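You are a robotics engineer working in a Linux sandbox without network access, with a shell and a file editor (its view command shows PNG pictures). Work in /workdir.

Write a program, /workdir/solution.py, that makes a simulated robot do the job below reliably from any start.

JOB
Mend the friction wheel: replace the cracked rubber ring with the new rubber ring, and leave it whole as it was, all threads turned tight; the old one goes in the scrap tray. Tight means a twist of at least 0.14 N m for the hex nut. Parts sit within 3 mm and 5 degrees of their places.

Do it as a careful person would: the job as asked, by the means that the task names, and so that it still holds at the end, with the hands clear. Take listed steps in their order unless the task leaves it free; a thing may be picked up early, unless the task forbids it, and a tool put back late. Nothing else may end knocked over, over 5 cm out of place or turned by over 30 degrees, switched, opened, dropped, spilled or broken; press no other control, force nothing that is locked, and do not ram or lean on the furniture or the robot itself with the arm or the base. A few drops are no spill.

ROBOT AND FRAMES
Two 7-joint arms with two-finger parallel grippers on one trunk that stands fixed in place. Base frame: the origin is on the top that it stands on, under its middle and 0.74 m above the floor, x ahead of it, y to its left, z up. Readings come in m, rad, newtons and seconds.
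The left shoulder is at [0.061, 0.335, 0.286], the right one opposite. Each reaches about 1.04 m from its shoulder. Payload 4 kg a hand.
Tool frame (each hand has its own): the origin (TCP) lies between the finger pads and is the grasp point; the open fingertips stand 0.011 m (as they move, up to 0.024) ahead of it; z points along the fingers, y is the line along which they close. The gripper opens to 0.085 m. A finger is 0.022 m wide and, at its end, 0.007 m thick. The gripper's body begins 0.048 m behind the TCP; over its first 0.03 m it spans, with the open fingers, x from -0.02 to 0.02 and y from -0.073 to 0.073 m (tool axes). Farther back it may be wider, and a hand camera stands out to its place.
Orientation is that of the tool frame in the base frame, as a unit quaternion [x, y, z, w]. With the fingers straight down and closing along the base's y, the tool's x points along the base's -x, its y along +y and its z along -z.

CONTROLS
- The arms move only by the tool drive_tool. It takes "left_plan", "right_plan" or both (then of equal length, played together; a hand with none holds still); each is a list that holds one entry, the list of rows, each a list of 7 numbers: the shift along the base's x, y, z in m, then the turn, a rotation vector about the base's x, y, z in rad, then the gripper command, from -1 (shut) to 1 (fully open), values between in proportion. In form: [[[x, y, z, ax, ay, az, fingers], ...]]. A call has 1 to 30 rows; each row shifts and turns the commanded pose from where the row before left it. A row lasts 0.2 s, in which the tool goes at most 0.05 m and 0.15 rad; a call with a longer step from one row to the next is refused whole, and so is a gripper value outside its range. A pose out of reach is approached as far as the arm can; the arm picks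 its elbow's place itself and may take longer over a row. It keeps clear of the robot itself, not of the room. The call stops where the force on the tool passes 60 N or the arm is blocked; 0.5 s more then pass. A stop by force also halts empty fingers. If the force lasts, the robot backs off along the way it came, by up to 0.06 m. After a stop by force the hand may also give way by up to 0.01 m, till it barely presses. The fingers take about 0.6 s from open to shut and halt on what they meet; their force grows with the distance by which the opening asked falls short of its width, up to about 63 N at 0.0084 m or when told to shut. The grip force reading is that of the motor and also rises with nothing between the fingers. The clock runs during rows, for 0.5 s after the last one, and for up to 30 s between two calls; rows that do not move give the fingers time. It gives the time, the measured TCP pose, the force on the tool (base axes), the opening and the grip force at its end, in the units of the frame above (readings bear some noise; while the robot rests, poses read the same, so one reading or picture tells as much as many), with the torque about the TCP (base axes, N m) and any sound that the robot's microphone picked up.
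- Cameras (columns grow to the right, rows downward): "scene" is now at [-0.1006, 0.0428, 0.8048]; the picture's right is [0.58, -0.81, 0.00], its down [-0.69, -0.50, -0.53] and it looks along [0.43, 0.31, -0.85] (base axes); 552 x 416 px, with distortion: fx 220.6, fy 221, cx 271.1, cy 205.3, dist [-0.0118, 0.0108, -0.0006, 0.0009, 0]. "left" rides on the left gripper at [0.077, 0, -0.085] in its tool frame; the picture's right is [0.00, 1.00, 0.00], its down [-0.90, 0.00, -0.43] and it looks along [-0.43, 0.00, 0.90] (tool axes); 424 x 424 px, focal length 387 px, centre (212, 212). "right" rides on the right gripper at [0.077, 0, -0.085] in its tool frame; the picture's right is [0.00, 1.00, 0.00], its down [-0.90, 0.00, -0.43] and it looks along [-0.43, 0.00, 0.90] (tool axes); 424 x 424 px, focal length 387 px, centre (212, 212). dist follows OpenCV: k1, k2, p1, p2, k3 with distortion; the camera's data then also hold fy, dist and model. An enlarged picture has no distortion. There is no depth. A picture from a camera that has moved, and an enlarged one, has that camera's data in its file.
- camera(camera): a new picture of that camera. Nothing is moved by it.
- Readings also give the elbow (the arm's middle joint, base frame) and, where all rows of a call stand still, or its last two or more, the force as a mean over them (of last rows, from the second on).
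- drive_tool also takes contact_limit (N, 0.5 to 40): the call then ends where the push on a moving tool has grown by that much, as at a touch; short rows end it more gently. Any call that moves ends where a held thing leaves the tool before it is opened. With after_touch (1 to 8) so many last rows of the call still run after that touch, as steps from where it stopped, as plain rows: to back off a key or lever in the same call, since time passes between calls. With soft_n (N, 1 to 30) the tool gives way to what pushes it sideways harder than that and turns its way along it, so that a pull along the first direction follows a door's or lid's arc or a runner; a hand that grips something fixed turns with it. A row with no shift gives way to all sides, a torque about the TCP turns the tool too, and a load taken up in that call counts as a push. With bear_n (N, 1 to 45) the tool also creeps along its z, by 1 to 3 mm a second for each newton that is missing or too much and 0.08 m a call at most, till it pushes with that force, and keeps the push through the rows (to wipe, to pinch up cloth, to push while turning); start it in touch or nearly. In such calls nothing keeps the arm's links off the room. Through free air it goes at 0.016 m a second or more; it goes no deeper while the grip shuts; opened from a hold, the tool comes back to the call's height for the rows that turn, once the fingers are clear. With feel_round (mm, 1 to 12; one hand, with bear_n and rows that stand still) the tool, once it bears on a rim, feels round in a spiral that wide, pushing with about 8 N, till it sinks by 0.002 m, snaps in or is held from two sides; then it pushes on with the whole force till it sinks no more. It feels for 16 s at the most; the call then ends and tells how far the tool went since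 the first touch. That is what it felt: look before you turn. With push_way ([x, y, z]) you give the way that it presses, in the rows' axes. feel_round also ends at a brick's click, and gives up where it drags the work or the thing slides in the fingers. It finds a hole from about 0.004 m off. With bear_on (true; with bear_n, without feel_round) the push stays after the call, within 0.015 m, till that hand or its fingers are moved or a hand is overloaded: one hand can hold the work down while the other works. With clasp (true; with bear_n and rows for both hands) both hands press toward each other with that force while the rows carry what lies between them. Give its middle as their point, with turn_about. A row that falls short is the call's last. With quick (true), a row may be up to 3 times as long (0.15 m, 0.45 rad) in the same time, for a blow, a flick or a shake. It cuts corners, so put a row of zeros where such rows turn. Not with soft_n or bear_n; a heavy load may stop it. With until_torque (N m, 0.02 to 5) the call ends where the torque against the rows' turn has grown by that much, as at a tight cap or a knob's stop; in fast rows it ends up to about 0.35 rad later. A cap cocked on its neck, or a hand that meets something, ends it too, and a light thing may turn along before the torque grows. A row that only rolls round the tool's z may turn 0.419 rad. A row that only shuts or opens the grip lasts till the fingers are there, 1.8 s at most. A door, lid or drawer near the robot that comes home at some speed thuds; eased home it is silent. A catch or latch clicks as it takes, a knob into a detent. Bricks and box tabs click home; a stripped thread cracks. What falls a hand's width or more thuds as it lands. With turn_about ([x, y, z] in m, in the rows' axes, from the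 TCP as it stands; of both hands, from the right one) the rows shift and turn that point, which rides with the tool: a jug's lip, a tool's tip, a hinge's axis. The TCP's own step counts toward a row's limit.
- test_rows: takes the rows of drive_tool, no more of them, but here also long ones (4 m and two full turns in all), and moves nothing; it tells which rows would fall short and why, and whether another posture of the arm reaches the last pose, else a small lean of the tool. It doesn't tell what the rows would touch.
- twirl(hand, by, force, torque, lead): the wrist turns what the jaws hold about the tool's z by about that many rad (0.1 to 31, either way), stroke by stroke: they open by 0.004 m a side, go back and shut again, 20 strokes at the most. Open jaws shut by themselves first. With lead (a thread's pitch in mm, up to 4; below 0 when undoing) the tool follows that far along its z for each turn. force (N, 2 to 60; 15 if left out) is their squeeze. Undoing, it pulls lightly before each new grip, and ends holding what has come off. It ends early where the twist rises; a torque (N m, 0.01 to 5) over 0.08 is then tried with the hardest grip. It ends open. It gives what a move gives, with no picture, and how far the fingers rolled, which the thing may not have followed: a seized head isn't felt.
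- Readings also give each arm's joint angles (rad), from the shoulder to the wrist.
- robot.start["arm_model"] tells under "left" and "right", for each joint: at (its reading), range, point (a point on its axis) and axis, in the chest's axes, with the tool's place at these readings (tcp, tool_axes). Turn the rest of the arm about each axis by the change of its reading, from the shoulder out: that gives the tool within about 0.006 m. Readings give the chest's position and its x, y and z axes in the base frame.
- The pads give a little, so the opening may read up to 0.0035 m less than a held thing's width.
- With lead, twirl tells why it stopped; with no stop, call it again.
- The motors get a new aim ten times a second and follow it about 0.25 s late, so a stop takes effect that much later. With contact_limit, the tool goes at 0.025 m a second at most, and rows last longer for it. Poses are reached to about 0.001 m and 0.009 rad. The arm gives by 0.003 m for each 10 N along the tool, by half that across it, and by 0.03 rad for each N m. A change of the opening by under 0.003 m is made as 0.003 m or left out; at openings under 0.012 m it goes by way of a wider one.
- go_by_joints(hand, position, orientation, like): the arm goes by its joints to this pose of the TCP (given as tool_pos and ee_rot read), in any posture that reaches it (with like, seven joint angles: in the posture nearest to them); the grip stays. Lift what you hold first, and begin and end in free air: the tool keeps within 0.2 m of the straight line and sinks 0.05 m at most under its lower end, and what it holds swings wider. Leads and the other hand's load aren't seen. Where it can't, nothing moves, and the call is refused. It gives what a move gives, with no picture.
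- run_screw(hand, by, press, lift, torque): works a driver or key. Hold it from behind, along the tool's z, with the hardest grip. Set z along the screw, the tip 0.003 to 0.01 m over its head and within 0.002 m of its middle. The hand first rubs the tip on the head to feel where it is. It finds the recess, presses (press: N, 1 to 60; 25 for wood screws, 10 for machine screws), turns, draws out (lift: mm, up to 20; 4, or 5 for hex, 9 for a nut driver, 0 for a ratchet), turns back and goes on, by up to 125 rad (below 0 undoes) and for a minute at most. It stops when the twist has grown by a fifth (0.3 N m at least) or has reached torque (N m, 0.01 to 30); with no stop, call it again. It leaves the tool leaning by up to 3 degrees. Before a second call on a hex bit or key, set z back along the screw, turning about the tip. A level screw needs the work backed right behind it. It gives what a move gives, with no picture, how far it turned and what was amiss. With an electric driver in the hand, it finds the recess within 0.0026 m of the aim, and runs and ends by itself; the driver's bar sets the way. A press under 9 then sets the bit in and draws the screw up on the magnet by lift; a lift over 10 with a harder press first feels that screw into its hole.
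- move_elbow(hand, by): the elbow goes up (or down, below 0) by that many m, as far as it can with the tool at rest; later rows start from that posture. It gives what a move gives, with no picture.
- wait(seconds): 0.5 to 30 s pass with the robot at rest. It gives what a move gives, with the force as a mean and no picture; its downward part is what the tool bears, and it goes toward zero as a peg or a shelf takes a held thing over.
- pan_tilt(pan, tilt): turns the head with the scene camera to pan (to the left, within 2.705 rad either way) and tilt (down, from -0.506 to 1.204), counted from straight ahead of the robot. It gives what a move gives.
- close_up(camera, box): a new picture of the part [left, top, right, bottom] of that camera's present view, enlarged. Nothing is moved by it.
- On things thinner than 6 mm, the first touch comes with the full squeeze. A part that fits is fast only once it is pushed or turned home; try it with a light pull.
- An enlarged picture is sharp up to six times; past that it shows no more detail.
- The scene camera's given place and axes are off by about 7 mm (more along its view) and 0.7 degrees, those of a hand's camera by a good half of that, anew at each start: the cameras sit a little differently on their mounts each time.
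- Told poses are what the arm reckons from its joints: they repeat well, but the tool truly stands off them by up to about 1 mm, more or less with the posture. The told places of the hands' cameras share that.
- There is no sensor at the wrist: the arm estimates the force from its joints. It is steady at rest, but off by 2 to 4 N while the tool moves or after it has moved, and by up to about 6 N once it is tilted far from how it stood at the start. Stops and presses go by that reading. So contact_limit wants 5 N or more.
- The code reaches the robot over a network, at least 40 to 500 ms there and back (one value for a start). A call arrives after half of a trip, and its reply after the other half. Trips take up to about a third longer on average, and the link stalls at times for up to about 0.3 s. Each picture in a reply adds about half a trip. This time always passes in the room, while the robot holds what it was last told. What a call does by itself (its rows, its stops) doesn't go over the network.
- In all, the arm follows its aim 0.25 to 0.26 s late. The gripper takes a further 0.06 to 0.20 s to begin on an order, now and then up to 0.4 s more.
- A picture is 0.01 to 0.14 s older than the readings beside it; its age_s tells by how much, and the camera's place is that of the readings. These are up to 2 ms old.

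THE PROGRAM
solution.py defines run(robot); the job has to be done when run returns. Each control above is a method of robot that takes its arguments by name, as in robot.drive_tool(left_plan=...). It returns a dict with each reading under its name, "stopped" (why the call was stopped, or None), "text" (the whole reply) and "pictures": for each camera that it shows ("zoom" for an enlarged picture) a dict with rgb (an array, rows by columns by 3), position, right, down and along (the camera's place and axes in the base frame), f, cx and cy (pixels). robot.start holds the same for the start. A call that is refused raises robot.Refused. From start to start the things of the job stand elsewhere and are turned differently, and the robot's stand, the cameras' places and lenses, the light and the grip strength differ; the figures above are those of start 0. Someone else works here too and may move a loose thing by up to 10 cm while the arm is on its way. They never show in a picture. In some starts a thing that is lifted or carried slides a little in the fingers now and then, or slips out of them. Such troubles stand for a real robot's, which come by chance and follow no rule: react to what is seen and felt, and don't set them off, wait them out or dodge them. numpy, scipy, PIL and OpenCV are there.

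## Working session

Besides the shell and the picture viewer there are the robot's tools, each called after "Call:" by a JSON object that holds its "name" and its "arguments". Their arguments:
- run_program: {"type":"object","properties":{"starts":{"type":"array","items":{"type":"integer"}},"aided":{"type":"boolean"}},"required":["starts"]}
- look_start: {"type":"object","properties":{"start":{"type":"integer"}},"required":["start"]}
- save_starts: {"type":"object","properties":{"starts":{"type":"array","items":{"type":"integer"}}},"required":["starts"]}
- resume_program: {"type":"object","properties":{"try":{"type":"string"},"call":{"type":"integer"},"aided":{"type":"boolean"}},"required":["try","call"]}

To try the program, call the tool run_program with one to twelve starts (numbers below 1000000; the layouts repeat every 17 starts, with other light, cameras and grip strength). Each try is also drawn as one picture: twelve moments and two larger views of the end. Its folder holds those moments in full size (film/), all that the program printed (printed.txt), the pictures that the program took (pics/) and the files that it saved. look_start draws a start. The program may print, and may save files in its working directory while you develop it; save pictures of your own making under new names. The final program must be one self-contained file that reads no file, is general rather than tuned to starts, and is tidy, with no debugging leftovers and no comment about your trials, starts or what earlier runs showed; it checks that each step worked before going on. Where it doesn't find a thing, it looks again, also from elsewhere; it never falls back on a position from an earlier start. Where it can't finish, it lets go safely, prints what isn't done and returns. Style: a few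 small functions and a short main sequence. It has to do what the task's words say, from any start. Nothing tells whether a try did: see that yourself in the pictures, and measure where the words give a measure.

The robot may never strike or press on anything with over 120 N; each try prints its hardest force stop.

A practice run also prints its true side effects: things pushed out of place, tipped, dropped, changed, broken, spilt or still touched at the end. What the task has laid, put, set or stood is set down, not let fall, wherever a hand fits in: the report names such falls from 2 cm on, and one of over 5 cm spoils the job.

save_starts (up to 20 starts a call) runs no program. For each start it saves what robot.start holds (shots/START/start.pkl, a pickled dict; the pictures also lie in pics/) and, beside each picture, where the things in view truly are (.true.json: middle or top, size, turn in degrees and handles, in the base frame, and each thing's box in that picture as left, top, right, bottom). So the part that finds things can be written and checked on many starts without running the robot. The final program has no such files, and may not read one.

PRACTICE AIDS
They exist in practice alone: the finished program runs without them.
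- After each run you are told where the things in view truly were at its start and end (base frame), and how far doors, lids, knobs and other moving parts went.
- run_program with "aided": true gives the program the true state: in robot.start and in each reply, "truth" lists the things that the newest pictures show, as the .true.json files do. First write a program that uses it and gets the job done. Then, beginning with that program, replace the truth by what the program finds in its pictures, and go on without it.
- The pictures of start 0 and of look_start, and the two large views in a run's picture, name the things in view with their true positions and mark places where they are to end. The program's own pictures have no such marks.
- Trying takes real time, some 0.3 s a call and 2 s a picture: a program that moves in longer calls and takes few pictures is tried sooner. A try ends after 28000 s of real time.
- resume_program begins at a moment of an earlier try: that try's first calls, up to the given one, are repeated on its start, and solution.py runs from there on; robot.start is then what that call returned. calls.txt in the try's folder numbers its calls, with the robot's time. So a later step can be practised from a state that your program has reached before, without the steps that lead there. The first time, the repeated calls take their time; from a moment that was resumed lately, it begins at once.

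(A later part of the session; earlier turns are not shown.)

Call:
{"name": "run_program", "arguments": {"starts": [10], "aided": true}}

```text
start 10: the program ran to its end; ended at 1 s after 10 calls; force stops 0; side effects: none; picture: runs/002_start10/film.png
truly, at the start (base frame, m): new rubber ring middle [0.208, 0.237, 0.007], turned 96.0 degrees; side plate middle [0.15, 0.07, 0.056], turned -90.0 degrees; cracked rubber ring middle [0.15, 0.07, 0.04], turned -90.0 degrees; scrap top [0.07, -0.179, 0.004], turned -88.0 degrees; gearbox oil bottle middle [0.579, 0.4, 0.528], turned -107.0 degrees; leaflet middle [0.449, 0.081, 0.133], turned -88.0 degrees; socket wrench middle [0.255, -0.139, 0.057], turned -63.0 degrees; wrench stand middle [0.255, -0.139, 0.019], turned -63.0 degrees
truly, at the end (base frame, m): new rubber ring middle [0.208, 0.237, 0.007], turned 96.0 degrees; side plate middle [0.15, 0.07, 0.056], turned -90.0 degrees; cracked rubber ring middle [0.15, 0.07, 0.04], turned -90.0 degrees; scrap top [0.07, -0.179, 0.004], turned -88.0 degrees; gearbox oil bottle middle [0.579, 0.4, 0.528], turned -107.0 degrees; leaflet middle [0.449, 0.081, 0.133], turned -88.0 degrees; socket wrench middle [0.255, -0.139, 0.057], turned -63.0 degrees; wrench stand middle [0.255, -0.139, 0.019], turned -63.0 degrees
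0769, -0.3598]), 'along': array([ 0.3586,  0.0297, -0.933 ]), 'f': 1868.9, 'cx': 375.5, 'cy': 153.7, 'age_s': 0.025, 'rgb': (417, 552, 3)}
9.29 times; it has an f, cx and cy of its own
{'position': array([-0.1016,  0.0048,  0.7922]), 'right': array([ 0.0824, -0.9966,  0.    ]), 'down': array([-0.9298, -0.0769, -0.3598]), 'along': array([ 0.3586,  0.0297, -0.933 ]), 'f': 2284.9, 'cx': -201.5, 'cy': 373.7, 'age_s': 0.025, 'rgb': (417, 552, 3)}
9.27 times; it has an f, cx and cy of its own
{'position': array([-0.1016,  0.0048,  0.7922]), 'right': array([ 0.0824, -0.9966,  0.    ]), 'down': array([-0.9298, -0.0769, -0.3598]), 'along': array([ 0.3586,  0.0297, -0.933 ]), 'f': 2280.8, 'cx': 820.4, 'cy': 280.3, 'age_s': 0.015, 'rgb': (417, 552, 3)}
[{'name': 'new rubber ring', 'centre': [0.208, 0.237, 0.007], 'size': [0.126, 0.126, 0.014], 'yaw': 96.0, 'tilt': 0, 'foot_top_z': [0.0, 0.014], 'handles': [[0.202, 0.291, 0.007], [0.154, 0.231, 0.007], [0.214, 0.183, 0.007]]}, {'name': 'side plate', 'centre': [0.15, 0.07, 0.056], 'size': [0.112, 0.112, 0.017], 'yaw': -90.0, 'tilt': 0, 'foot_top_z': [0.047, 0.064]}, {'name': 'cracked rubber ring', 'centre': [0.15, 0.07, 0.04], 'size': [0.126, 0.126, 0.014], 'yaw': -90.0, 'tilt': 0, 'foot_top_z': [0.033, 0.047], 'handles': [[0.15, 0.015, 0.04], [0.205, 0.07, 0.04], [0.15, 0.125, 0.04]]}, {'name': 'scrap', 'top': [0.07, -0.179, 0.004], 'size': [0.164, 0.164], 'yaw': -88.0}, {'name': 'gearbox oil bottle', 'centre': [0.579, 0.4, 0.528], 'size': [0.098, 0.059, 0.215], 'yaw': -107.0, 'tilt': 0, 'foot_top_z': [0.42, 0.635]}, {'name': 'leaflet', 'centre': [0.449, 0.081, 0.133], 'size': [0.42, 0.193, 0.265], 'yaw': -88.0, 'tilt': 0, 'foot_top_z': [0.0, 0.265]}, {'name': 'socket wrench', 'centre': [0.255, -0.139, 0.057], 'size': [0.09, 0.02, 0.102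], 'yaw': -63.0, 'tilt': 0, 'foot_top_z': [0.006, 0.108], 'handles': [[0.255, -0.139, 0.099]]}, {'name': 'wrench stand', 'centre': [0.255, -0.139, 0.019], 'size': [0.07, 0.07, 0.038], 'yaw': -63.0, 'tilt': 0, 'foot_top_z': [0.0, 0.038]}]
['Refused', '__class__', '__delattr__', '__dict__', '__dir__', '__doc__', '__eq__', '__firstlineno__', '__format__', '__ge__', '__getattr__', '__getattribute__', '__getstate__', '__gt__', '__hash__', '__init__', '__init_subclass__', '__le__', '__lt__', '__module__', '__ne__', '__new__', '__reduce__', '__reduce_ex__', '__repr__', '__setattr__', '__sizeof__', '__static_attributes__', '__str__', '__subclasshook__', '__weakref__', '_answer', '_n', 'start']
```

```bash
cd /workdir; ls -R runs/002_start10 | head -60; cat runs/002_start10/calls.txt; cat > mont.py <<'E'
import sys
from PIL import Image, ImageDraw
def mont(files,out,cols=3,scale=1.0):
    ims=[Image.open(f).convert('RGB') for f in files]
    ims=[i.resize((int(i.width*scale),int(i.height*scale)),Image.LANCZOS) for i in ims]
    w=max(i.width for i in ims);h=max(i.height for i in ims)
    W=Image.new('RGB',(w*cols,h*((len(ims)+cols-1)//cols)))
    for k,im in enumerate(ims):
        ImageDraw.Draw(im).text((3,3),'/'.join(files[k].split('/')[-3:]),fill=(255,0,255))
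        W.paste(im,((k%cols)*w,(k//cols)*h))
    W.save(out)
if __name__=='__main__':
    mont(sys.argv[4:],sys.argv[1],int(sys.argv[2]),float(sys.argv[3]))
E
python3 mont.py pics/m.png 3 1 $(ls runs/002_start10/pics/*zoom*.png | tail -9)
```

```text
runs/002_start10:
calls.txt
film
film.png
pics
printed.txt
solution.py

runs/002_start10/film:
00_0s.png
01_0s.png
02_0s.png
03_0s.png
04_0s.png
05_0s.png
06_1s.png
07_1s.png
08_1s.png
09_1s.png
10_1s.png
11_1s.png

runs/002_start10/pics:
000_left.json
000_left.png
000_right.json
000_right.png
000_scene.json
000_scene.png
001_zoom.json
001_zoom.png
002_zoom.json
002_zoom.png
003_zoom.json
003_zoom.png
004_zoom.json
004_zoom.png
005_zoom.json
005_zoom.png
006_zoom.json
006_zoom.png
007_zoom.json
007_zoom.png
008_zoom.json
008_zoom.png
009_zoom.json
009_zoom.png
010_zoom.json
010_zoom.png
1 0.0 s close_up
2 0.1 s close_up
3 0.2 s close_up
4 0.3 s close_up
5 0.4 s close_up
6 0.5 s close_up
7 0.6 s close_up
8 0.7 s close_up
9 0.8 s close_up
10 0.9 s close_up
```

View /workdir/pics/m.png

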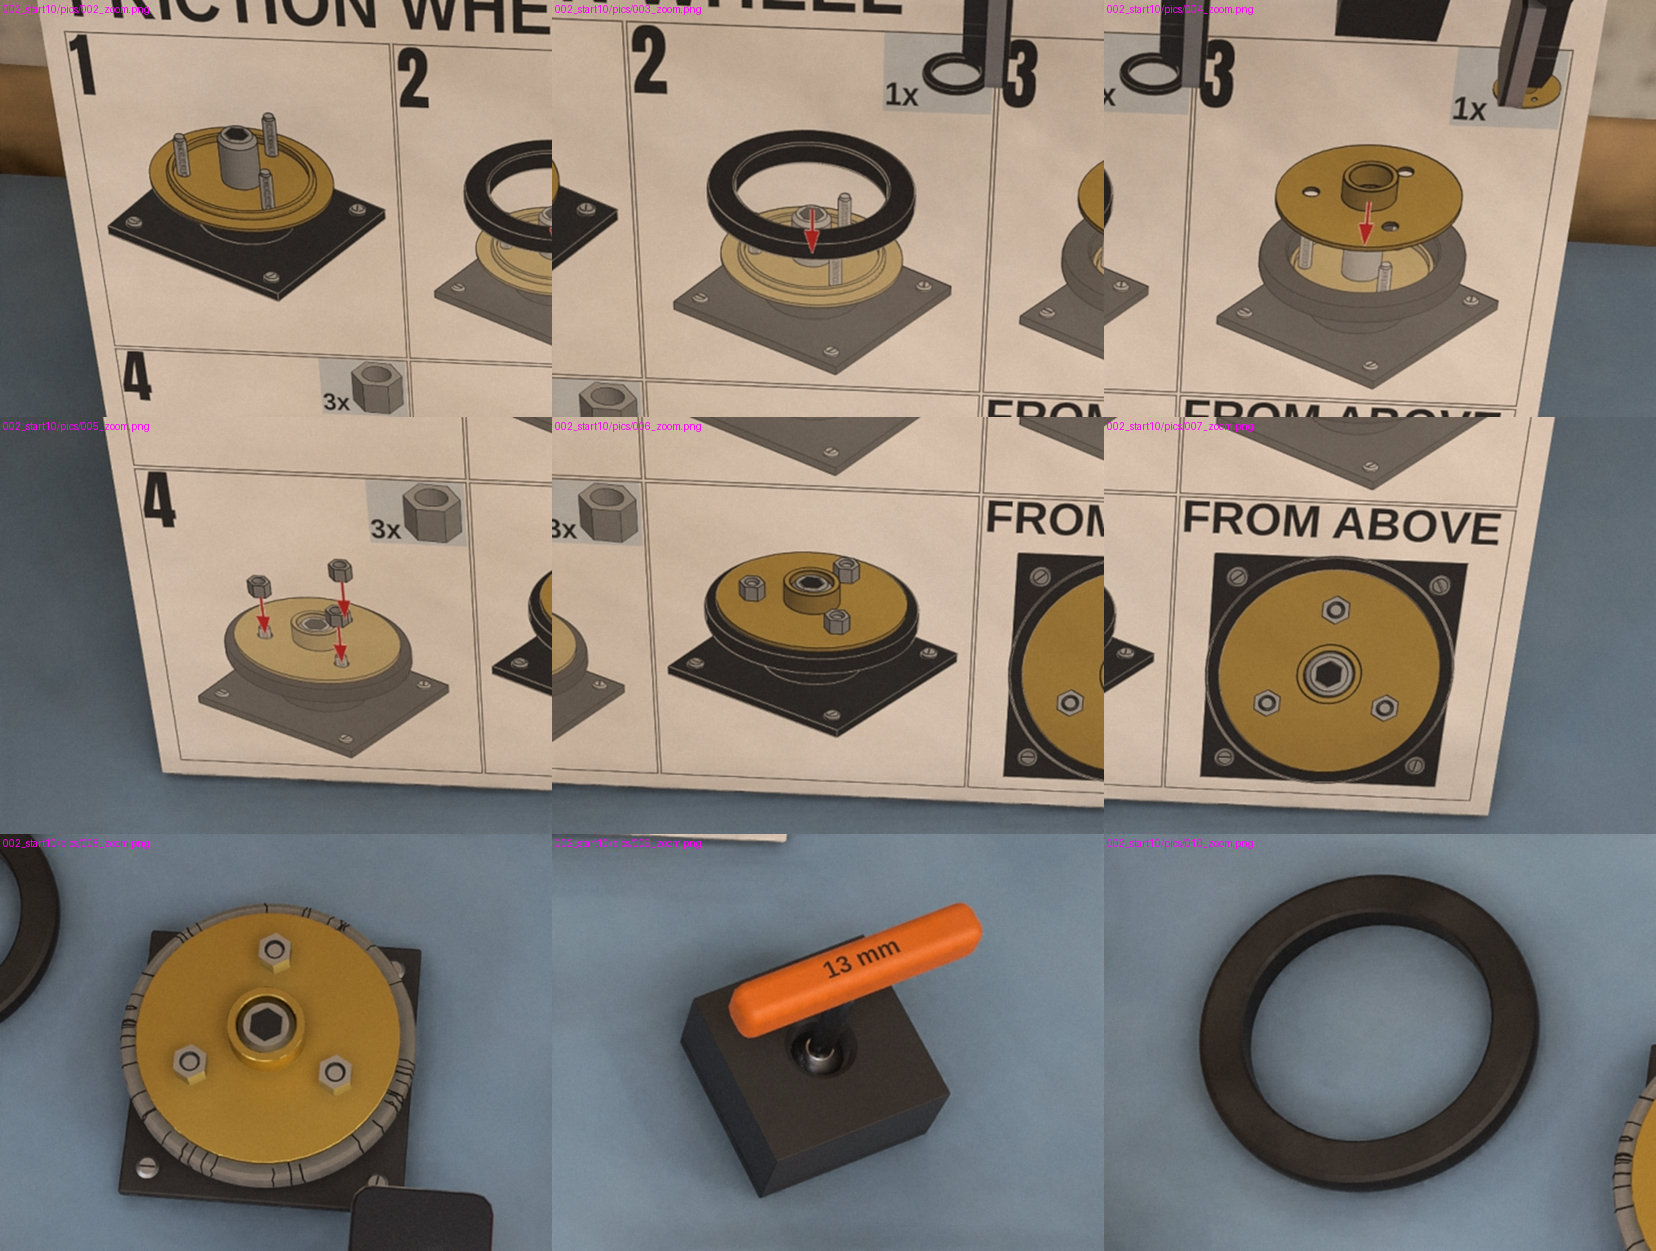

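```bash
cd /workdir; cat > lib.py <<'E'
import numpy as np, math
from scipy.spatial.transform import Rotation as Rot
np.set_printoptions(precision=4, suppress=True, linewidth=200)
def down(yaw):
    "fingers down; camera side (tool x) points to azimuth yaw"
    c,s=math.cos(yaw),math.sin(yaw)
    return Rot.from_matrix(np.array([[c,s,0],[s,-c,0],[0,0,-1.]]))
def gcmd(w): return float(np.clip(w/0.085*2-1,-1,1))
class Arm:
    def __init__(s,robot,side):
        s.robot=robot; s.side=side; s.r=robot.start; s.g=1.0
    def take(s,r,tag='',full=False):
        s.r=r
        if full: print(r['text'])
        print(tag,'t=%.1f'%r['clock'],'p',s.pos,'yaw %.1f'%math.degrees(s.yaw),'tilt %.2f'%s.tilt,'F',r[s.side+'_force'],'T',r[s.side+'_ft_torque'],'w',r[s.side+'_gripper_width'],'gf',r[s.side+'_grasp_force'],'q',r[s.side+'_joint angles'],'STOP' if r['stopped'] else '',r['stopped'] or '')
        return r
    @property
    def pos(s): return np.array(s.r[s.side+'_tool_pos'])
    @property
    def rot(s): return Rot.from_quat(s.r[s.side+'_ee_rot'])
    @property
    def yaw(s):
        m=s.rot.as_matrix(); return math.atan2(m[1,0],m[0,0])
    @property
    def tilt(s): return math.degrees(math.acos(min(1,-s.rot.as_matrix()[2,2])))
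    def rows(s,rows,tag='rows',full=False,**kw):
        s.g=rows[-1][6]
        return s.take(s.robot.drive_tool(**{s.side+'_plan':[[list(map(float,r)) for r in rows]]},**kw),tag,full)
    def move(s,p=None,rot=None,w=None,step=0.045,astep=0.14,hold=0,tag='move',full=False,turn=None,**kw):
        d=np.zeros(3) if p is None else np.array(p)-s.pos
        a=np.zeros(3) if rot is None else (rot*s.rot.inv()).as_rotvec()
        if turn is not None: a=np.array([0,0,turn])
        g=s.g if w is None else gcmd(w)
        n=max(1,math.ceil(np.linalg.norm(d)/step),math.ceil(np.linalg.norm(a)/astep))
        rows=[[*(d/n),*(a/n),g]]*n+[[0]*6+[g]]*hold
        for i in range(0,len(rows),30):
            r=s.rows(rows[i:i+30],tag,full,**kw)
            if r['stopped']: break
        return r
E
cat > solution.py <<'E'
import sys; sys.path.insert(0,'/workdir')
from lib import *
def run(robot):
    A=Arm(robot,'left')
    W=np.array([0.2,-0.22,0.05])
    r=A.move([0.25,-0.22,0.25],full=True)
    print(r.keys(), r['pictures'].keys())
    A.move([0.2,-0.22,0.16],down(math.pi/2),hold=1)
    r=robot.camera(camera='left'); print(r['text'], r.keys(), r['truth'])
    r=robot.close_up(camera='left',box=[106,106,318,318]); print(r['text'])
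    A.move([0.217,-0.19,0.10],down(math.radians(60)),w=0.022,hold=3)
    robot.camera(camera='left')
    A.move([0.217,-0.19,0.077],step=0.005,hold=2,contact_limit=6,full=True)
    robot.camera(camera='left')
    robot.close_up(camera='scene',box=[280,160,380,260])
E
```

```text
(no output)
```

Call:
{"name": "run_program", "arguments": {"starts": [12], "aided": true}}

```text
start 12: the program ran to its end; ended at 10 s after 9 calls; force stops 0; side effects: none; picture: runs/003_start12/film.png
truly, at the start (base frame, m): new rubber ring middle [0.309, -0.401, 0.007], turned 178.0 degrees; side plate middle [0.2, -0.22, 0.056], turned 90.0 degrees; hex nut middle [0.165, -0.22, 0.055], turned 90.0 degrees; hex nut middle [0.217, -0.25, 0.055], turned 90.0 degrees; hex nut middle [0.217, -0.19, 0.055], turned 90.0 degrees; cracked rubber ring middle [0.2, -0.22, 0.04], turned 90.0 degrees; scrap top [0.288, 0.053, 0.004], turned 115.0 degrees; scrap tray middle [0.288, 0.053, 0.015], turned 115.0 degrees
truly, at the end (base frame, m): new rubber ring middle [0.309, -0.401, 0.007], turned 178.0 degrees; side plate middle [0.2, -0.22, 0.056], turned 90.0 degrees; hex nut middle [0.165, -0.22, 0.055], turned 90.0 degrees; hex nut middle [0.217, -0.25, 0.055], turned 90.0 degrees; hex nut middle [0.217, -0.19, 0.055], turned 90.0 degrees; cracked rubber ring middle [0.2, -0.22, 0.04], turned 90.0 degrees; scrap top [0.288, 0.053, 0.004], turned 115.0 degrees; socket wrench middle [0.074, -0.117, 0.057], turned 69.0 degrees; wrench stand middle [0.074, -0.117, 0.019], turned 69.0 degrees; scrap tray middle [0.288, 0.053, 0.015], turned 115.0 degrees; leaflet middle [-0.142, -0.261, 0.133], turned 91.0 degrees
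: 0, 'foot_top_z': [0.05, 0.06]}, {'name': 'hex nut', 'centre': [0.217, -0.25, 0.055], 'size': [0.013, 0.015, 0.01], 'yaw': 90.0, 'tilt': 0, 'foot_top_z': [0.05, 0.06]}, {'name': 'hex nut', 'centre': [0.217, -0.19, 0.055], 'size': [0.013, 0.015, 0.01], 'yaw': 90.0, 'tilt': 0, 'foot_top_z': [0.05, 0.06]}, {'name': 'cracked rubber ring', 'centre': [0.2, -0.22, 0.04], 'size': [0.126, 0.126, 0.014], 'yaw': 90.0, 'tilt': 0, 'foot_top_z': [0.033, 0.047], 'handles': [[0.2, -0.165, 0.04], [0.145, -0.22, 0.04], [0.2, -0.275, 0.04]]}, {'name': 'scrap', 'top': [0.288, 0.053, 0.004], 'size': [0.164, 0.164], 'yaw': 115.0}, {'name': 'socket wrench', 'centre': [0.074, -0.117, 0.057], 'size': [0.09, 0.02, 0.102], 'yaw': 69.0, 'tilt': 0, 'foot_top_z': [0.006, 0.108], 'handles': [[0.074, -0.117, 0.099]]}, {'name': 'wrench stand', 'centre': [0.074, -0.117, 0.019], 'size': [0.07, 0.07, 0.038], 'yaw': 69.0, 'tilt': 0, 'foot_top_z': [0.0, 0.038]}, {'name': 'scrap tray', 'centre': [0.288, 0.053, 0.015], 'size': [0.17, 0.17, 0.03], 'yaw': 115.0, 'tilt': 0, 'foot_top_z': [0.0, 0.03]}, {'name': 'leaflet', 'centre': [-0.142, -0.261, 0.133], 'size': [0.42, 0.193, 0.265], 'yaw': 91.0, 'tilt': 0, 'foot_top_z': [0.0, 0.265]}]
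2.00 times; it has an f, cx and cy of its own
move t=7.7 p [ 0.2156 -0.1909  0.103 ] yaw 61.5 tilt 0.23 F [-0.2, 1.4, 2.8] T [-0.3, 0.08, -0.14] w 0.0221 gf 0.1 q [0.744, 1.536, -1.894, 1.407, 1.587, 1.897, 3.058]  
clock: 9.9
left_tool_pos: [0.2174, -0.1907, 0.0771]
left_ee_rot: [0.859, 0.511, 0.0, -0.002]
left_force: [0.0, -0.6, 2.5]
left_mean force: [0.0, -0.6, 2.6]
left_ft_torque: [-0.08, -0.05, -0.05]
left_gripper_width: 0.0221
left_grasp_force: 0.1
left_joint angles: [0.717, 1.527, -1.792, 1.426, 1.557, 1.798, 3.06]
left_elbow: [0.385, 0.063, 0.3099]
right_tool_pos: [0.4346, -0.4512, 0.2962]
right_ee_rot: [-0.001, 1.0, -0.001, -0.002]
right_force: [-0.1, 0.1, 0.3]
right_mean force: [0.05, 0.01, 0.06]
right_ft_torque: [-0.01, -0.04, 0.0]
right_gripper_width: 0.0851
right_grasp_force: 0.1
right_joint angles: [0.475, 0.323, 1.066, 1.665, -0.288, 1.328, -2.501]
right_elbow: [0.187, -0.2738, 0.6831]
left joints allow a turn about the tool's z of: [0.0, -6.109]
chest position: [0.0001, -0.0001, 0.2858]
chest axes: [[1.0, 0.0, 0.0], [0.0, 1.0, 0.0], [0.0, 0.0, 1.0]]
head pan, tilt: [-0.213, 1.117]
move t=9.9 p [ 0.2174 -0.1907  0.0771] yaw 61.5 tilt 0.23 F [0.0, -0.6, 2.5] T [-0.08, -0.05, -0.05] w 0.0221 gf 0.1 q [0.717, 1.527, -1.792, 1.426, 1.557, 1.798, 3.06]
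```

```bash
cd /workdir; cut -c1-400 runs/003_start12/printed.txt | head -40; ls runs/003_start12/pics; python3 mont.py pics/m.png 3 1 $(ls runs/003_start12/pics/00[1-9]*.png | tail -9)
```

```text
clock: 1.9
left_tool_pos: [0.25, -0.2205, 0.2494]
left_ee_rot: [0.0, 1.0, 0.001, 0.002]
left_force: [-0.3, 0.9, 1.5]
left_ft_torque: [-0.14, -0.02, -0.15]
left_gripper_width: 0.0851
left_grasp_force: 0.1
left_joint angles: [1.25, 0.702, 0.023, 1.023, -0.01, 1.417, 1.911]
left_elbow: [0.1509, 0.074, 0.6072]
right_tool_pos: [0.4346, -0.4512, 0.2962]
right_ee_rot: [-0.001, 1.0, -0.001, -0.002]
right_force: [0.0, 0.1, 0.0]
right_ft_torque: [-0.02, 0.0, 0.0]
right_gripper_width: 0.0851
right_grasp_force: 0.0
right_joint angles: [0.475, 0.323, 1.066, 1.663, -0.288, 1.33, -2.501]
right_elbow: [0.187, -0.2738, 0.6831]
left joints allow a turn about the tool's z of: [1.396, -5.411]
chest position: [0.0001, -0.0001, 0.2858]
chest axes: [[1.0, 0.0, 0.0], [0.0, 1.0, 0.0], [0.0, 0.0, 1.0]]
head pan, tilt: [-0.213, 1.117]
move t=1.9 p [ 0.25   -0.2205  0.2494] yaw 180.0 tilt 0.26 F [-0.3, 0.9, 1.5] T [-0.14, -0.02, -0.15] w 0.0851 gf 0.1 q [1.25, 0.702, 0.023, 1.023, -0.01, 1.417, 1.911]  
dict_keys(['stopped', 'text', 'clock', 'left_tool_pos', 'left_ee_rot', 'left_force', 'left_ft_torque', 'left_gripper_width', 'left_grasp_force', 'left_joint angles', 'left_elbow', 'right_tool_pos', 'right_ee_rot', 'right_force', 'right_ft_torque', 'right_gripper_width', 'right_grasp_force', 'right_joint angles', 'right_elbow', "left joints allow a turn about the tool's z of", 'chest position', 'ch
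move t=5.1 p [ 0.2001 -0.2201  0.1599] yaw 90.2 tilt 0.32 F [1.9, 0.1, 0.4] T [-0.16, 0.33, -0.12] w 0.0851 gf 0.0 q [1.005, 0.829, -0.642, 1.239, 0.487, 1.23, 3.06]  
taken dict_keys(['stopped', 'text', 'taken', 'truth', 'pictures']) [{'name': 'new rubber ring', 'centre': [0.309, -0.401, 0.007], 'size': [0.126, 0.126, 0.014], 'yaw': 178.0, 'tilt': 0, 'foot_top_z': [0.0, 0.014], 'handles': [[0.254, -0.399, 0.007], [0.307, -0.456, 0.007], [0.364, -0.404, 0.007]]}, {'name': 'side plate', 'centre': [0.2, -0.22, 0.056], 'size': [0.112, 0.112, 0.017], 'yaw': 90.0, 't
2.00 times; it has an f, cx and cy of its own
move t=7.7 p [ 0.2156 -0.1909  0.103 ] yaw 61.5 tilt 0.23 F [-0.2, 1.4, 2.8] T [-0.3, 0.08, -0.14] w 0.0221 gf 0.1 q [0.744, 1.536, -1.894, 1.407, 1.587, 1.897, 3.058]  
clock: 9.9
left_tool_pos: [0.2174, -0.1907, 0.0771]
left_ee_rot: [0.859, 0.511, 0.0, -0.002]
left_force: [0.0, -0.6, 2.5]
left_mean force: [0.0, -0.6, 2.6]
left_ft_torque: [-0.08, -0.05, -0.05]
left_gripper_width: 0.0221
left_grasp_force: 0.1
left_joint angles: [0.717, 1.527, -1.792, 1.426, 1.557, 1.798, 3.06]
left_elbow: [0.385, 0.063, 0.3099]
right_tool_pos: [0.4346, -0.4512, 0.2962]
right_ee_rot: [-0.001, 1.0, -0.001, -0.002]
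right_force: [-0.1, 0.1, 0.3]
000_left.json
000_left.png
000_right.json
000_right.png
000_scene.json
000_scene.png
004_left.json
004_left.png
005_zoom.json
005_zoom.png
007_left.json
007_left.png
009_left.json
009_left.png
010_zoom.json
010_zoom.png
```

View /workdir/pics/m.png

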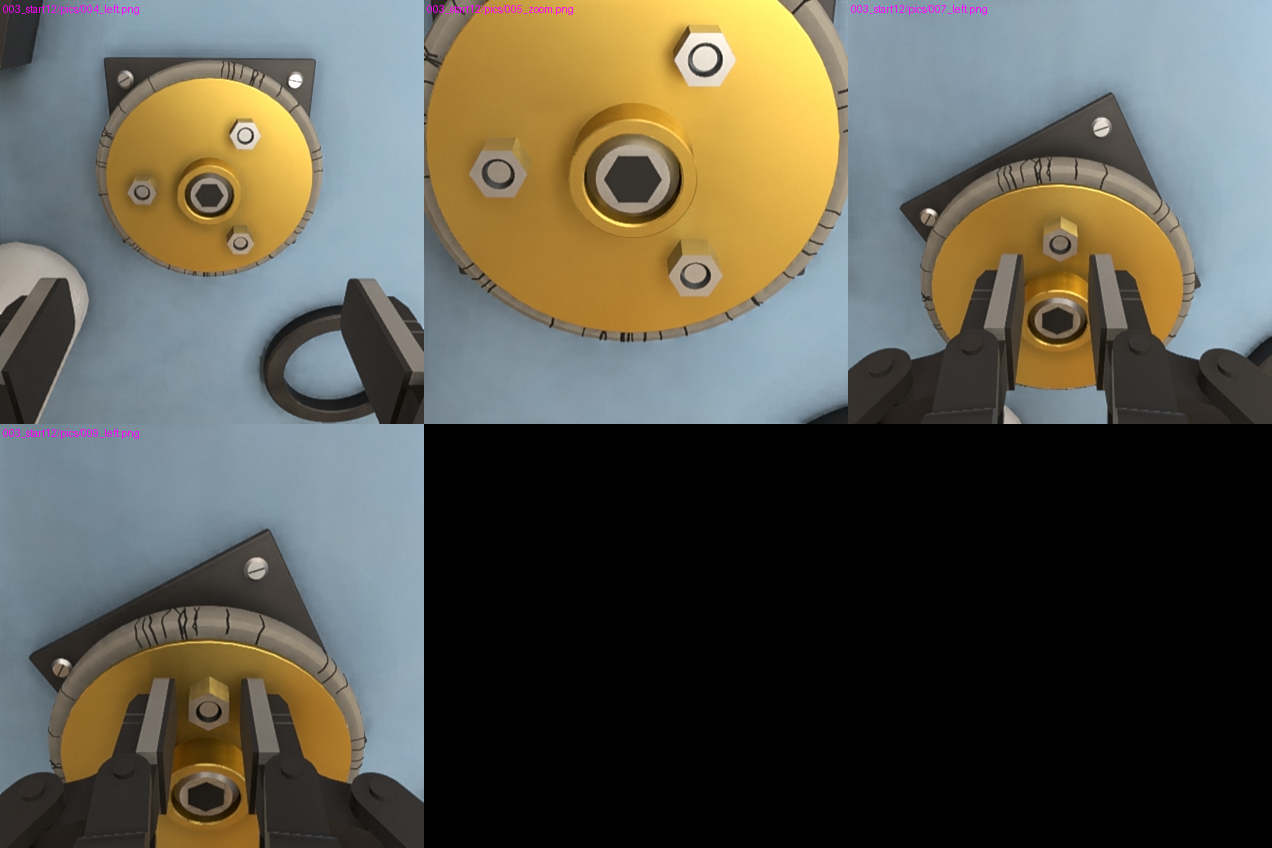

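View /workdir/runs/003_start12/film.png

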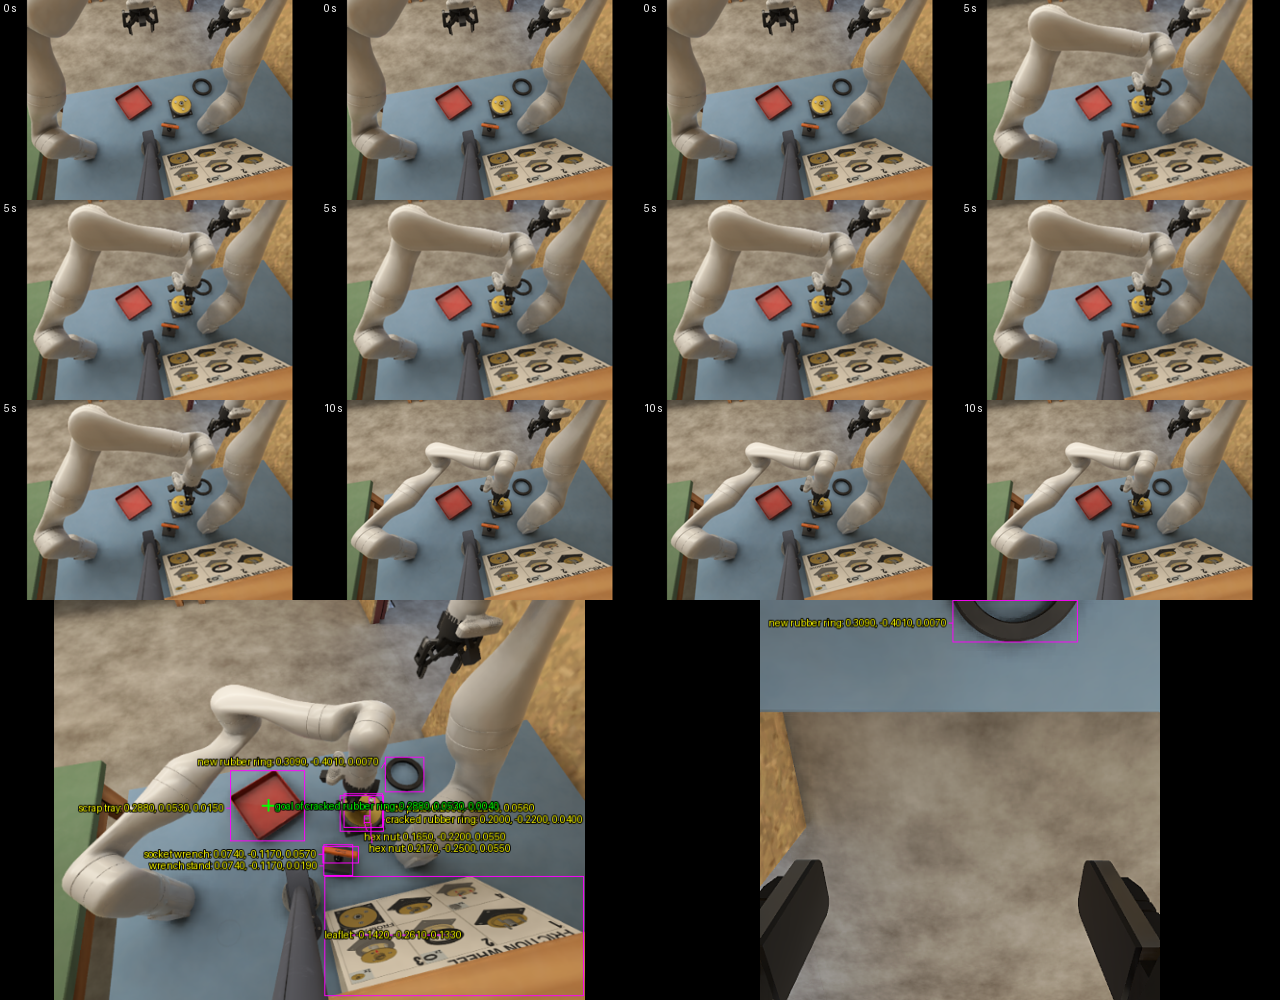

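```bash
cd /workdir; cat >> lib.py <<'E'
def truth(r,names=('hex nut',)):
    for t in r.get('truth',[]):
        if t['name'] in names: print('     TRUE',t['name'],t.get('centre'),'yaw',t['yaw'],'tilt',t.get('tilt'),t.get('foot_top_z'))
def head(r):
    return ' | '.join(l for l in r['text'].split('\n') if not l.startswith(('left','right','chest','head','clock')))
E
cat > solution.py <<'E'
import sys; sys.path.insert(0,'/workdir')
from lib import *
def run(robot):
    A=Arm(robot,'left')
    A.move([0.25,-0.22,0.25])
    A.move([0.2,-0.22,0.16],turn=math.pi,astep=0.15,hold=1)
    A.move([0.165,-0.22,0.10],down(0),w=0.022,hold=3)
    A.move([0.165,-0.22,0.078],down(0),step=0.005,hold=2)
    truth(robot.camera(camera='left'))
    r=A.move([0.165,-0.22,0.068],step=0.002,hold=0,contact_limit=6); print(head(r))
    A.move(A.pos+[0,0,0.002],hold=2)
    for by in (-1.0,-3,-6.28):
        r=A.take(robot.twirl(hand='left',by=by,force=40,lead=-1.25),'twirl'); print(head(r))
        truth(robot.camera(camera='left'))
E
```

```text
(no output)
```

Call:
{"name": "run_program", "arguments": {"starts": [12], "aided": true}}

```text
start 12: the program ran to its end; ended at 51 s after 13 calls; force stops 0; side effects: fw nut0 is still touched; picture: runs/004_start12/film.png
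truly, at the start (base frame, m): new rubber ring middle [0.309, -0.401, 0.007], turned 178.0 degrees; side plate middle [0.2, -0.22, 0.056], turned 90.0 degrees; hex nut middle [0.165, -0.22, 0.055], turned 90.0 degrees; hex nut middle [0.217, -0.25, 0.055], turned 90.0 degrees; hex nut middle [0.217, -0.19, 0.055], turned 90.0 degrees; cracked rubber ring middle [0.2, -0.22, 0.04], turned 90.0 degrees; scrap top [0.288, 0.053, 0.004], turned 115.0 degrees; scrap tray middle [0.288, 0.053, 0.015], turned 115.0 degrees
truly, at the end (base frame, m): new rubber ring middle [0.309, -0.401, 0.007], turned 178.0 degrees; side plate middle [0.2, -0.22, 0.056], turned 90.0 degrees; hex nut middle [0.165, -0.22, 0.055], turned 91.0 degrees; hex nut middle [0.217, -0.25, 0.055], turned 90.0 degrees; hex nut middle [0.217, -0.19, 0.055], turned 90.0 degrees; cracked rubber ring middle [0.2, -0.22, 0.04], turned 90.0 degrees; socket wrench middle [0.074, -0.117, 0.057], turned 69.0 degrees; wrench stand middle [0.074, -0.117, 0.019], turned 69.0 degrees; scrap tray middle [0.288, 0.053, 0.015], turned 115.0 degrees; leaflet middle [-0.142, -0.261, 0.133], turned 91.0 degrees
 [ 0.1654 -0.2201  0.0775] yaw 0.1 tilt 0.23 F [0.4, 1.2, 1.2] T [-0.31, -0.05, -0.14] w 0.0221 gf 0.1 q [1.74, 0.897, 0.682, 1.401, -0.599, 1.058, -0.948]  
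     TRUE hex nut [0.165, -0.22, 0.055] yaw 90.0 tilt 0 [0.05, 0.06]
     TRUE hex nut [0.217, -0.25, 0.055] yaw 90.0 tilt 0 [0.05, 0.06]
     TRUE hex nut [0.217, -0.19, 0.055] yaw 90.0 tilt 0 [0.05, 0.06]
move t=11.9 p [ 0.1642 -0.2203  0.0748] yaw 0.1 tilt 0.23 F [2.4, -0.7, 3.4] T [0.03, 0.28, 0.07] w 0.0221 gf 0.0 q [1.74, 0.901, 0.677, 1.405, -0.6, 1.051, -0.948] STOP stopped in row 4 (left hand): the force on the tool changed by as much as was asked; the commanded pose now lies on the row's line, as far along as the tool got
stopped in row 4 (left hand): the force on the tool changed by as much as was asked; the commanded pose now lies on the row's line, as far along as the tool got
move t=13.0 p [ 0.1644 -0.2202  0.0767] yaw 0.1 tilt 0.23 F [1.7, -0.4, 1.9] T [-0.05, 0.26, -0.19] w 0.0221 gf 0.0 q [1.742, 0.897, 0.679, 1.403, -0.599, 1.054, -0.949]  
twirl t=46.3 p [ 0.1674 -0.2118  0.0848] yaw -54.0 tilt 2.67 F [1.3, 1.3, 0.4] T [-0.2, 0.16, -0.05] w 0.0 gf 47.3 q [1.618, 0.834, 0.417, 1.386, -0.316, 1.019, -0.208] STOP the grip shut on nothing
fingers rolled: 0.0 | strokes: 0 | stopped: the grip shut on nothing
     TRUE hex nut [0.165, -0.22, 0.055] yaw 91.0 tilt 0 [0.05, 0.06]
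     TRUE hex nut [0.217, -0.25, 0.055] yaw 90.0 tilt 0 [0.05, 0.06]
     TRUE hex nut [0.217, -0.19, 0.055] yaw 90.0 tilt 0 [0.05, 0.06]
twirl t=48.4 p [ 0.1674 -0.2118  0.0848] yaw -54.0 tilt 2.67 F [1.3, 1.3, 0.3] T [-0.18, 0.17, -0.03] w 0.0 gf 46.9 q [1.618, 0.834, 0.417, 1.386, -0.316, 1.019, -0.208] STOP the jaws are shut, and hold nothing
fingers rolled: 0.0 | strokes: 0 | stopped: the jaws are shut, and hold nothing
     TRUE hex nut [0.165, -0.22, 0.055] yaw 91.0 tilt 0 [0.05, 0.06]
     TRUE hex nut [0.217, -0.25, 0.055] yaw 90.0 tilt 0 [0.05, 0.06]
     TRUE hex nut [0.217, -0.19, 0.055] yaw 90.0 tilt 0 [0.05, 0.06]
twirl t=50.5 p [ 0.1674 -0.2118  0.0848] yaw -54.0 tilt 2.67 F [1.2, 1.2, 0.3] T [-0.18, 0.17, -0.04] w 0.0 gf 46.9 q [1.618, 0.834, 0.417, 1.386, -0.316, 1.019, -0.208] STOP the jaws are shut, and hold nothing
fingers rolled: 0.0 | strokes: 0 | stopped: the jaws are shut, and hold nothing
     TRUE hex nut [0.165, -0.22, 0.055] yaw 91.0 tilt 0 [0.05, 0.06]
     TRUE hex nut [0.217, -0.25, 0.055] yaw 90.0 tilt 0 [0.05, 0.06]
     TRUE hex nut [0.217, -0.19, 0.055] yaw 90.0 tilt 0 [0.05, 0.06]
```

```bash
cd /workdir; cat > last.sh <<'E'
#!/bin/bash
d=$(ls -d runs/* | sort | tail -1); echo $d; cut -c1-${1:-600} $d/printed.txt
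python3 mont.py pics/m.png 4 ${2:-0.8} $(ls $d/pics/*.png | grep -v /000_ | tail -12) 2>/dev/null
E
chmod +x last.sh; ./last.sh
```

```text
runs/004_start12
move t=1.9 p [ 0.25   -0.2205  0.2494] yaw 180.0 tilt 0.26 F [-0.3, 0.9, 1.5] T [-0.14, -0.02, -0.15] w 0.0851 gf 0.1 q [1.25, 0.702, 0.023, 1.023, -0.01, 1.417, 1.911]  
move t=6.9 p [ 0.2002 -0.2198  0.1594] yaw -0.0 tilt 0.36 F [1.2, 0.4, 2.4] T [-0.08, 0.24, -0.12] w 0.0851 gf 0.0 q [1.689, 0.812, 0.742, 1.285, -0.55, 1.248, -0.935]  
move t=8.4 p [ 0.1643 -0.2202  0.101 ] yaw 0.1 tilt 0.23 F [1.2, -0.7, 2.4] T [0.02, 0.27, -0.07] w 0.0221 gf 0.1 q [1.751, 0.866, 0.703, 1.382, -0.581, 1.107, -0.962]  
move t=10.4 p [ 0.1654 -0.2201  0.0775] yaw 0.1 tilt 0.23 F [0.4, 1.2, 1.2] T [-0.31, -0.05, -0.14] w 0.0221 gf 0.1 q [1.74, 0.897, 0.682, 1.401, -0.599, 1.058, -0.948]  
     TRUE hex nut [0.165, -0.22, 0.055] yaw 90.0 tilt 0 [0.05, 0.06]
     TRUE hex nut [0.217, -0.25, 0.055] yaw 90.0 tilt 0 [0.05, 0.06]
     TRUE hex nut [0.217, -0.19, 0.055] yaw 90.0 tilt 0 [0.05, 0.06]
move t=11.9 p [ 0.1642 -0.2203  0.0748] yaw 0.1 tilt 0.23 F [2.4, -0.7, 3.4] T [0.03, 0.28, 0.07] w 0.0221 gf 0.0 q [1.74, 0.901, 0.677, 1.405, -0.6, 1.051, -0.948] STOP stopped in row 4 (left hand): the force on the tool changed by as much as was asked; the commanded pose now lies on the row's line, as far along as the tool got
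stopped in row 4 (left hand): the force on the tool changed by as much as was asked; the commanded pose now lies on the row's line, as far along as the tool got
move t=13.0 p [ 0.1644 -0.2202  0.0767] yaw 0.1 tilt 0.23 F [1.7, -0.4, 1.9] T [-0.05, 0.26, -0.19] w 0.0221 gf 0.0 q [1.742, 0.897, 0.679, 1.403, -0.599, 1.054, -0.949]  
twirl t=46.3 p [ 0.1674 -0.2118  0.0848] yaw -54.0 tilt 2.67 F [1.3, 1.3, 0.4] T [-0.2, 0.16, -0.05] w 0.0 gf 47.3 q [1.618, 0.834, 0.417, 1.386, -0.316, 1.019, -0.208] STOP the grip shut on nothing
fingers rolled: 0.0 | strokes: 0 | stopped: the grip shut on nothing
     TRUE hex nut [0.165, -0.22, 0.055] yaw 91.0 tilt 0 [0.05, 0.06]
     TRUE hex nut [0.217, -0.25, 0.055] yaw 90.0 tilt 0 [0.05, 0.06]
     TRUE hex nut [0.217, -0.19, 0.055] yaw 90.0 tilt 0 [0.05, 0.06]
twirl t=48.4 p [ 0.1674 -0.2118  0.0848] yaw -54.0 tilt 2.67 F [1.3, 1.3, 0.3] T [-0.18, 0.17, -0.03] w 0.0 gf 46.9 q [1.618, 0.834, 0.417, 1.386, -0.316, 1.019, -0.208] STOP the jaws are shut, and hold nothing
fingers rolled: 0.0 | strokes: 0 | stopped: the jaws are shut, and hold nothing
     TRUE hex nut [0.165, -0.22, 0.055] yaw 91.0 tilt 0 [0.05, 0.06]
     TRUE hex nut [0.217, -0.25, 0.055] yaw 90.0 tilt 0 [0.05, 0.06]
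     TRUE hex nut [0.217, -0.19, 0.055] yaw 90.0 tilt 0 [0.05, 0.06]
twirl t=50.5 p [ 0.1674 -0.2118  0.0848] yaw -54.0 tilt 2.67 F [1.2, 1.2, 0.3] T [-0.18, 0.17, -0.04] w 0.0 gf 46.9 q [1.618, 0.834, 0.417, 1.386, -0.316, 1.019, -0.208] STOP the jaws are shut, and hold nothing
fingers rolled: 0.0 | strokes: 0 | stopped: the jaws are shut, and hold nothing
     TRUE hex nut [0.165, -0.22, 0.055] yaw 91.0 tilt 0 [0.05, 0.06]
     TRUE hex nut [0.217, -0.25, 0.055] yaw 90.0 tilt 0 [0.05, 0.06]
     TRUE hex nut [0.217, -0.19, 0.055] yaw 90.0 tilt 0 [0.05, 0.06]
```

View /workdir/pics/m.png

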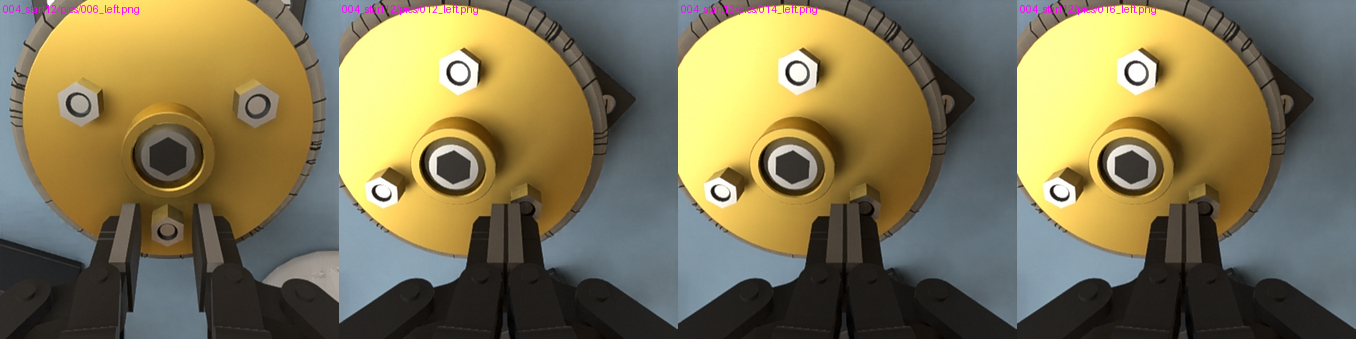

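```bash
cd /workdir; cat runs/004_start12/calls.txt; cat > solution.py <<'E'
import sys; sys.path.insert(0,'/workdir')
from lib import *
def run(robot):
    A=Arm(robot,'left'); A.g=gcmd(0.022)
    A.move([0.165,-0.22,0.076],hold=2)
    A.move(w=0.0,hold=4)
    truth(robot.camera(camera='left'))
    for i in range(8):
        A.rows([[0,0,0,0,0,0.05,-1]]+[[0]*6+[-1]]*2)
        if i%2: truth(robot.camera(camera='left'))
E
```

```text
1 1.9 s drive_tool
2 6.9 s drive_tool
3 8.4 s drive_tool
4 10.4 s drive_tool
5 10.4 s camera
6 11.9 s drive_tool
7 13.0 s drive_tool
8 46.3 s twirl
9 46.3 s camera
10 48.4 s twirl
11 48.4 s camera
12 50.5 s twirl
13 50.6 s camera
```

Call:
{"name": "resume_program", "arguments": {"try": "004_start12", "call": 7, "aided": true}}

```text
start 12: the program ran to its end; ended at 26 s after 15 calls; force stops 0; side effects: fw nut0 is still touched; picture: runs/005_start12/film.png
truly, at the start (base frame, m): new rubber ring middle [0.309, -0.401, 0.007], turned 178.0 degrees; side plate middle [0.2, -0.22, 0.056], turned 90.0 degrees; hex nut middle [0.165, -0.22, 0.055], turned 90.0 degrees; hex nut middle [0.217, -0.25, 0.055], turned 90.0 degrees; hex nut middle [0.217, -0.19, 0.055], turned 90.0 degrees; cracked rubber ring middle [0.2, -0.22, 0.04], turned 90.0 degrees; scrap top [0.288, 0.053, 0.004], turned 115.0 degrees; scrap tray middle [0.288, 0.053, 0.015], turned 115.0 degrees
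truly, at the end (base frame, m): new rubber ring middle [0.309, -0.401, 0.007], turned 178.0 degrees; side plate middle [0.2, -0.22, 0.056], turned 90.0 degrees; hex nut middle [0.165, -0.22, 0.055], turned 93.0 degrees; hex nut middle [0.217, -0.25, 0.055], turned 90.0 degrees; hex nut middle [0.217, -0.19, 0.055], turned 90.0 degrees; cracked rubber ring middle [0.2, -0.22, 0.04], turned 90.0 degrees; socket wrench middle [0.074, -0.117, 0.057], turned 69.0 degrees; wrench stand middle [0.074, -0.117, 0.019], turned 69.0 degrees; leaflet middle [-0.142, -0.261, 0.133], turned 91.0 degrees; scrap tray middle [0.288, 0.053, 0.015], turned 115.0 degrees
0.04] w 0.0132 gf 62.5 q [1.747, 0.897, 0.682, 1.41, -0.597, 1.042, -0.951]  
     TRUE hex nut [0.165, -0.22, 0.055] yaw 91.0 tilt 0 [0.05, 0.06]
     TRUE hex nut [0.217, -0.25, 0.055] yaw 90.0 tilt 0 [0.05, 0.06]
     TRUE hex nut [0.217, -0.19, 0.055] yaw 90.0 tilt 0 [0.05, 0.06]
rows t=17.1 p [ 0.1651 -0.2203  0.0757] yaw 2.1 tilt 0.51 F [0.5, -1.5, 1.8] T [-0.33, 0.28, -0.34] w 0.0132 gf 62.5 q [1.751, 0.897, 0.688, 1.414, -0.604, 1.04, -0.981]  
rows t=18.3 p [ 0.1651 -0.2203  0.0757] yaw 4.7 tilt 0.34 F [0.0, -1.3, -1.1] T [-0.49, 0.04, -0.52] w 0.0132 gf 62.5 q [1.749, 0.897, 0.693, 1.415, -0.616, 1.044, -1.014]  
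     TRUE hex nut [0.165, -0.22, 0.055] yaw 91.0 tilt 0 [0.05, 0.06]
     TRUE hex nut [0.217, -0.25, 0.055] yaw 90.0 tilt 0 [0.05, 0.06]
     TRUE hex nut [0.217, -0.19, 0.055] yaw 90.0 tilt 0 [0.05, 0.06]
rows t=19.5 p [ 0.165  -0.2203  0.0758] yaw 7.5 tilt 0.32 F [0.9, -2.8, 2.3] T [-0.08, 0.44, -0.68] w 0.0135 gf 62.6 q [1.754, 0.902, 0.703, 1.414, -0.623, 1.049, -1.058]  
rows t=20.7 p [ 0.1649 -0.2203  0.0757] yaw 10.3 tilt 0.23 F [0.7, -1.8, 0.9] T [-0.34, 0.22, -0.68] w 0.0135 gf 62.8 q [1.758, 0.904, 0.714, 1.415, -0.634, 1.052, -1.101]  
     TRUE hex nut [0.165, -0.22, 0.055] yaw 93.0 tilt 0 [0.05, 0.06]
     TRUE hex nut [0.217, -0.25, 0.055] yaw 90.0 tilt 0 [0.05, 0.06]
     TRUE hex nut [0.217, -0.19, 0.055] yaw 90.0 tilt 0 [0.05, 0.06]
rows t=21.9 p [ 0.1647 -0.2204  0.0757] yaw 13.3 tilt 0.32 F [2.3, -3.6, 1.9] T [-0.35, 0.45, -0.56] w 0.0139 gf 62.9 q [1.765, 0.909, 0.724, 1.412, -0.641, 1.059, -1.15]  
rows t=23.1 p [ 0.1649 -0.2205  0.0757] yaw 16.1 tilt 0.41 F [1.0, -1.7, 1.5] T [-0.56, 0.17, -0.62] w 0.0145 gf 62.7 q [1.772, 0.909, 0.735, 1.417, -0.649, 1.058, -1.192]  
     TRUE hex nut [0.165, -0.22, 0.055] yaw 93.0 tilt 0 [0.05, 0.06]
     TRUE hex nut [0.217, -0.25, 0.055] yaw 90.0 tilt 0 [0.05, 0.06]
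     TRUE hex nut [0.217, -0.19, 0.055] yaw 90.0 tilt 0 [0.05, 0.06]
rows t=24.3 p [ 0.165  -0.2205  0.0757] yaw 19.1 tilt 0.51 F [2.0, -3.4, 1.8] T [-0.19, 0.25, -0.39] w 0.0145 gf 62.5 q [1.778, 0.915, 0.749, 1.414, -0.656, 1.065, -1.243]  
rows t=25.4 p [ 0.1653 -0.2204  0.0757] yaw 21.9 tilt 0.49 F [0.7, -4.9, -0.7] T [0.0, 0.12, -0.54] w 0.0149 gf 62.6 q [1.782, 0.916, 0.757, 1.417, -0.665, 1.066, -1.285]  
     TRUE hex nut [0.165, -0.22, 0.055] yaw 93.0 tilt 0 [0.05, 0.06]
     TRUE hex nut [0.217, -0.25, 0.055] yaw 90.0 tilt 0 [0.05, 0.06]
     TRUE hex nut [0.217, -0.19, 0.055] yaw 90.0 tilt 0 [0.05, 0.06]
```

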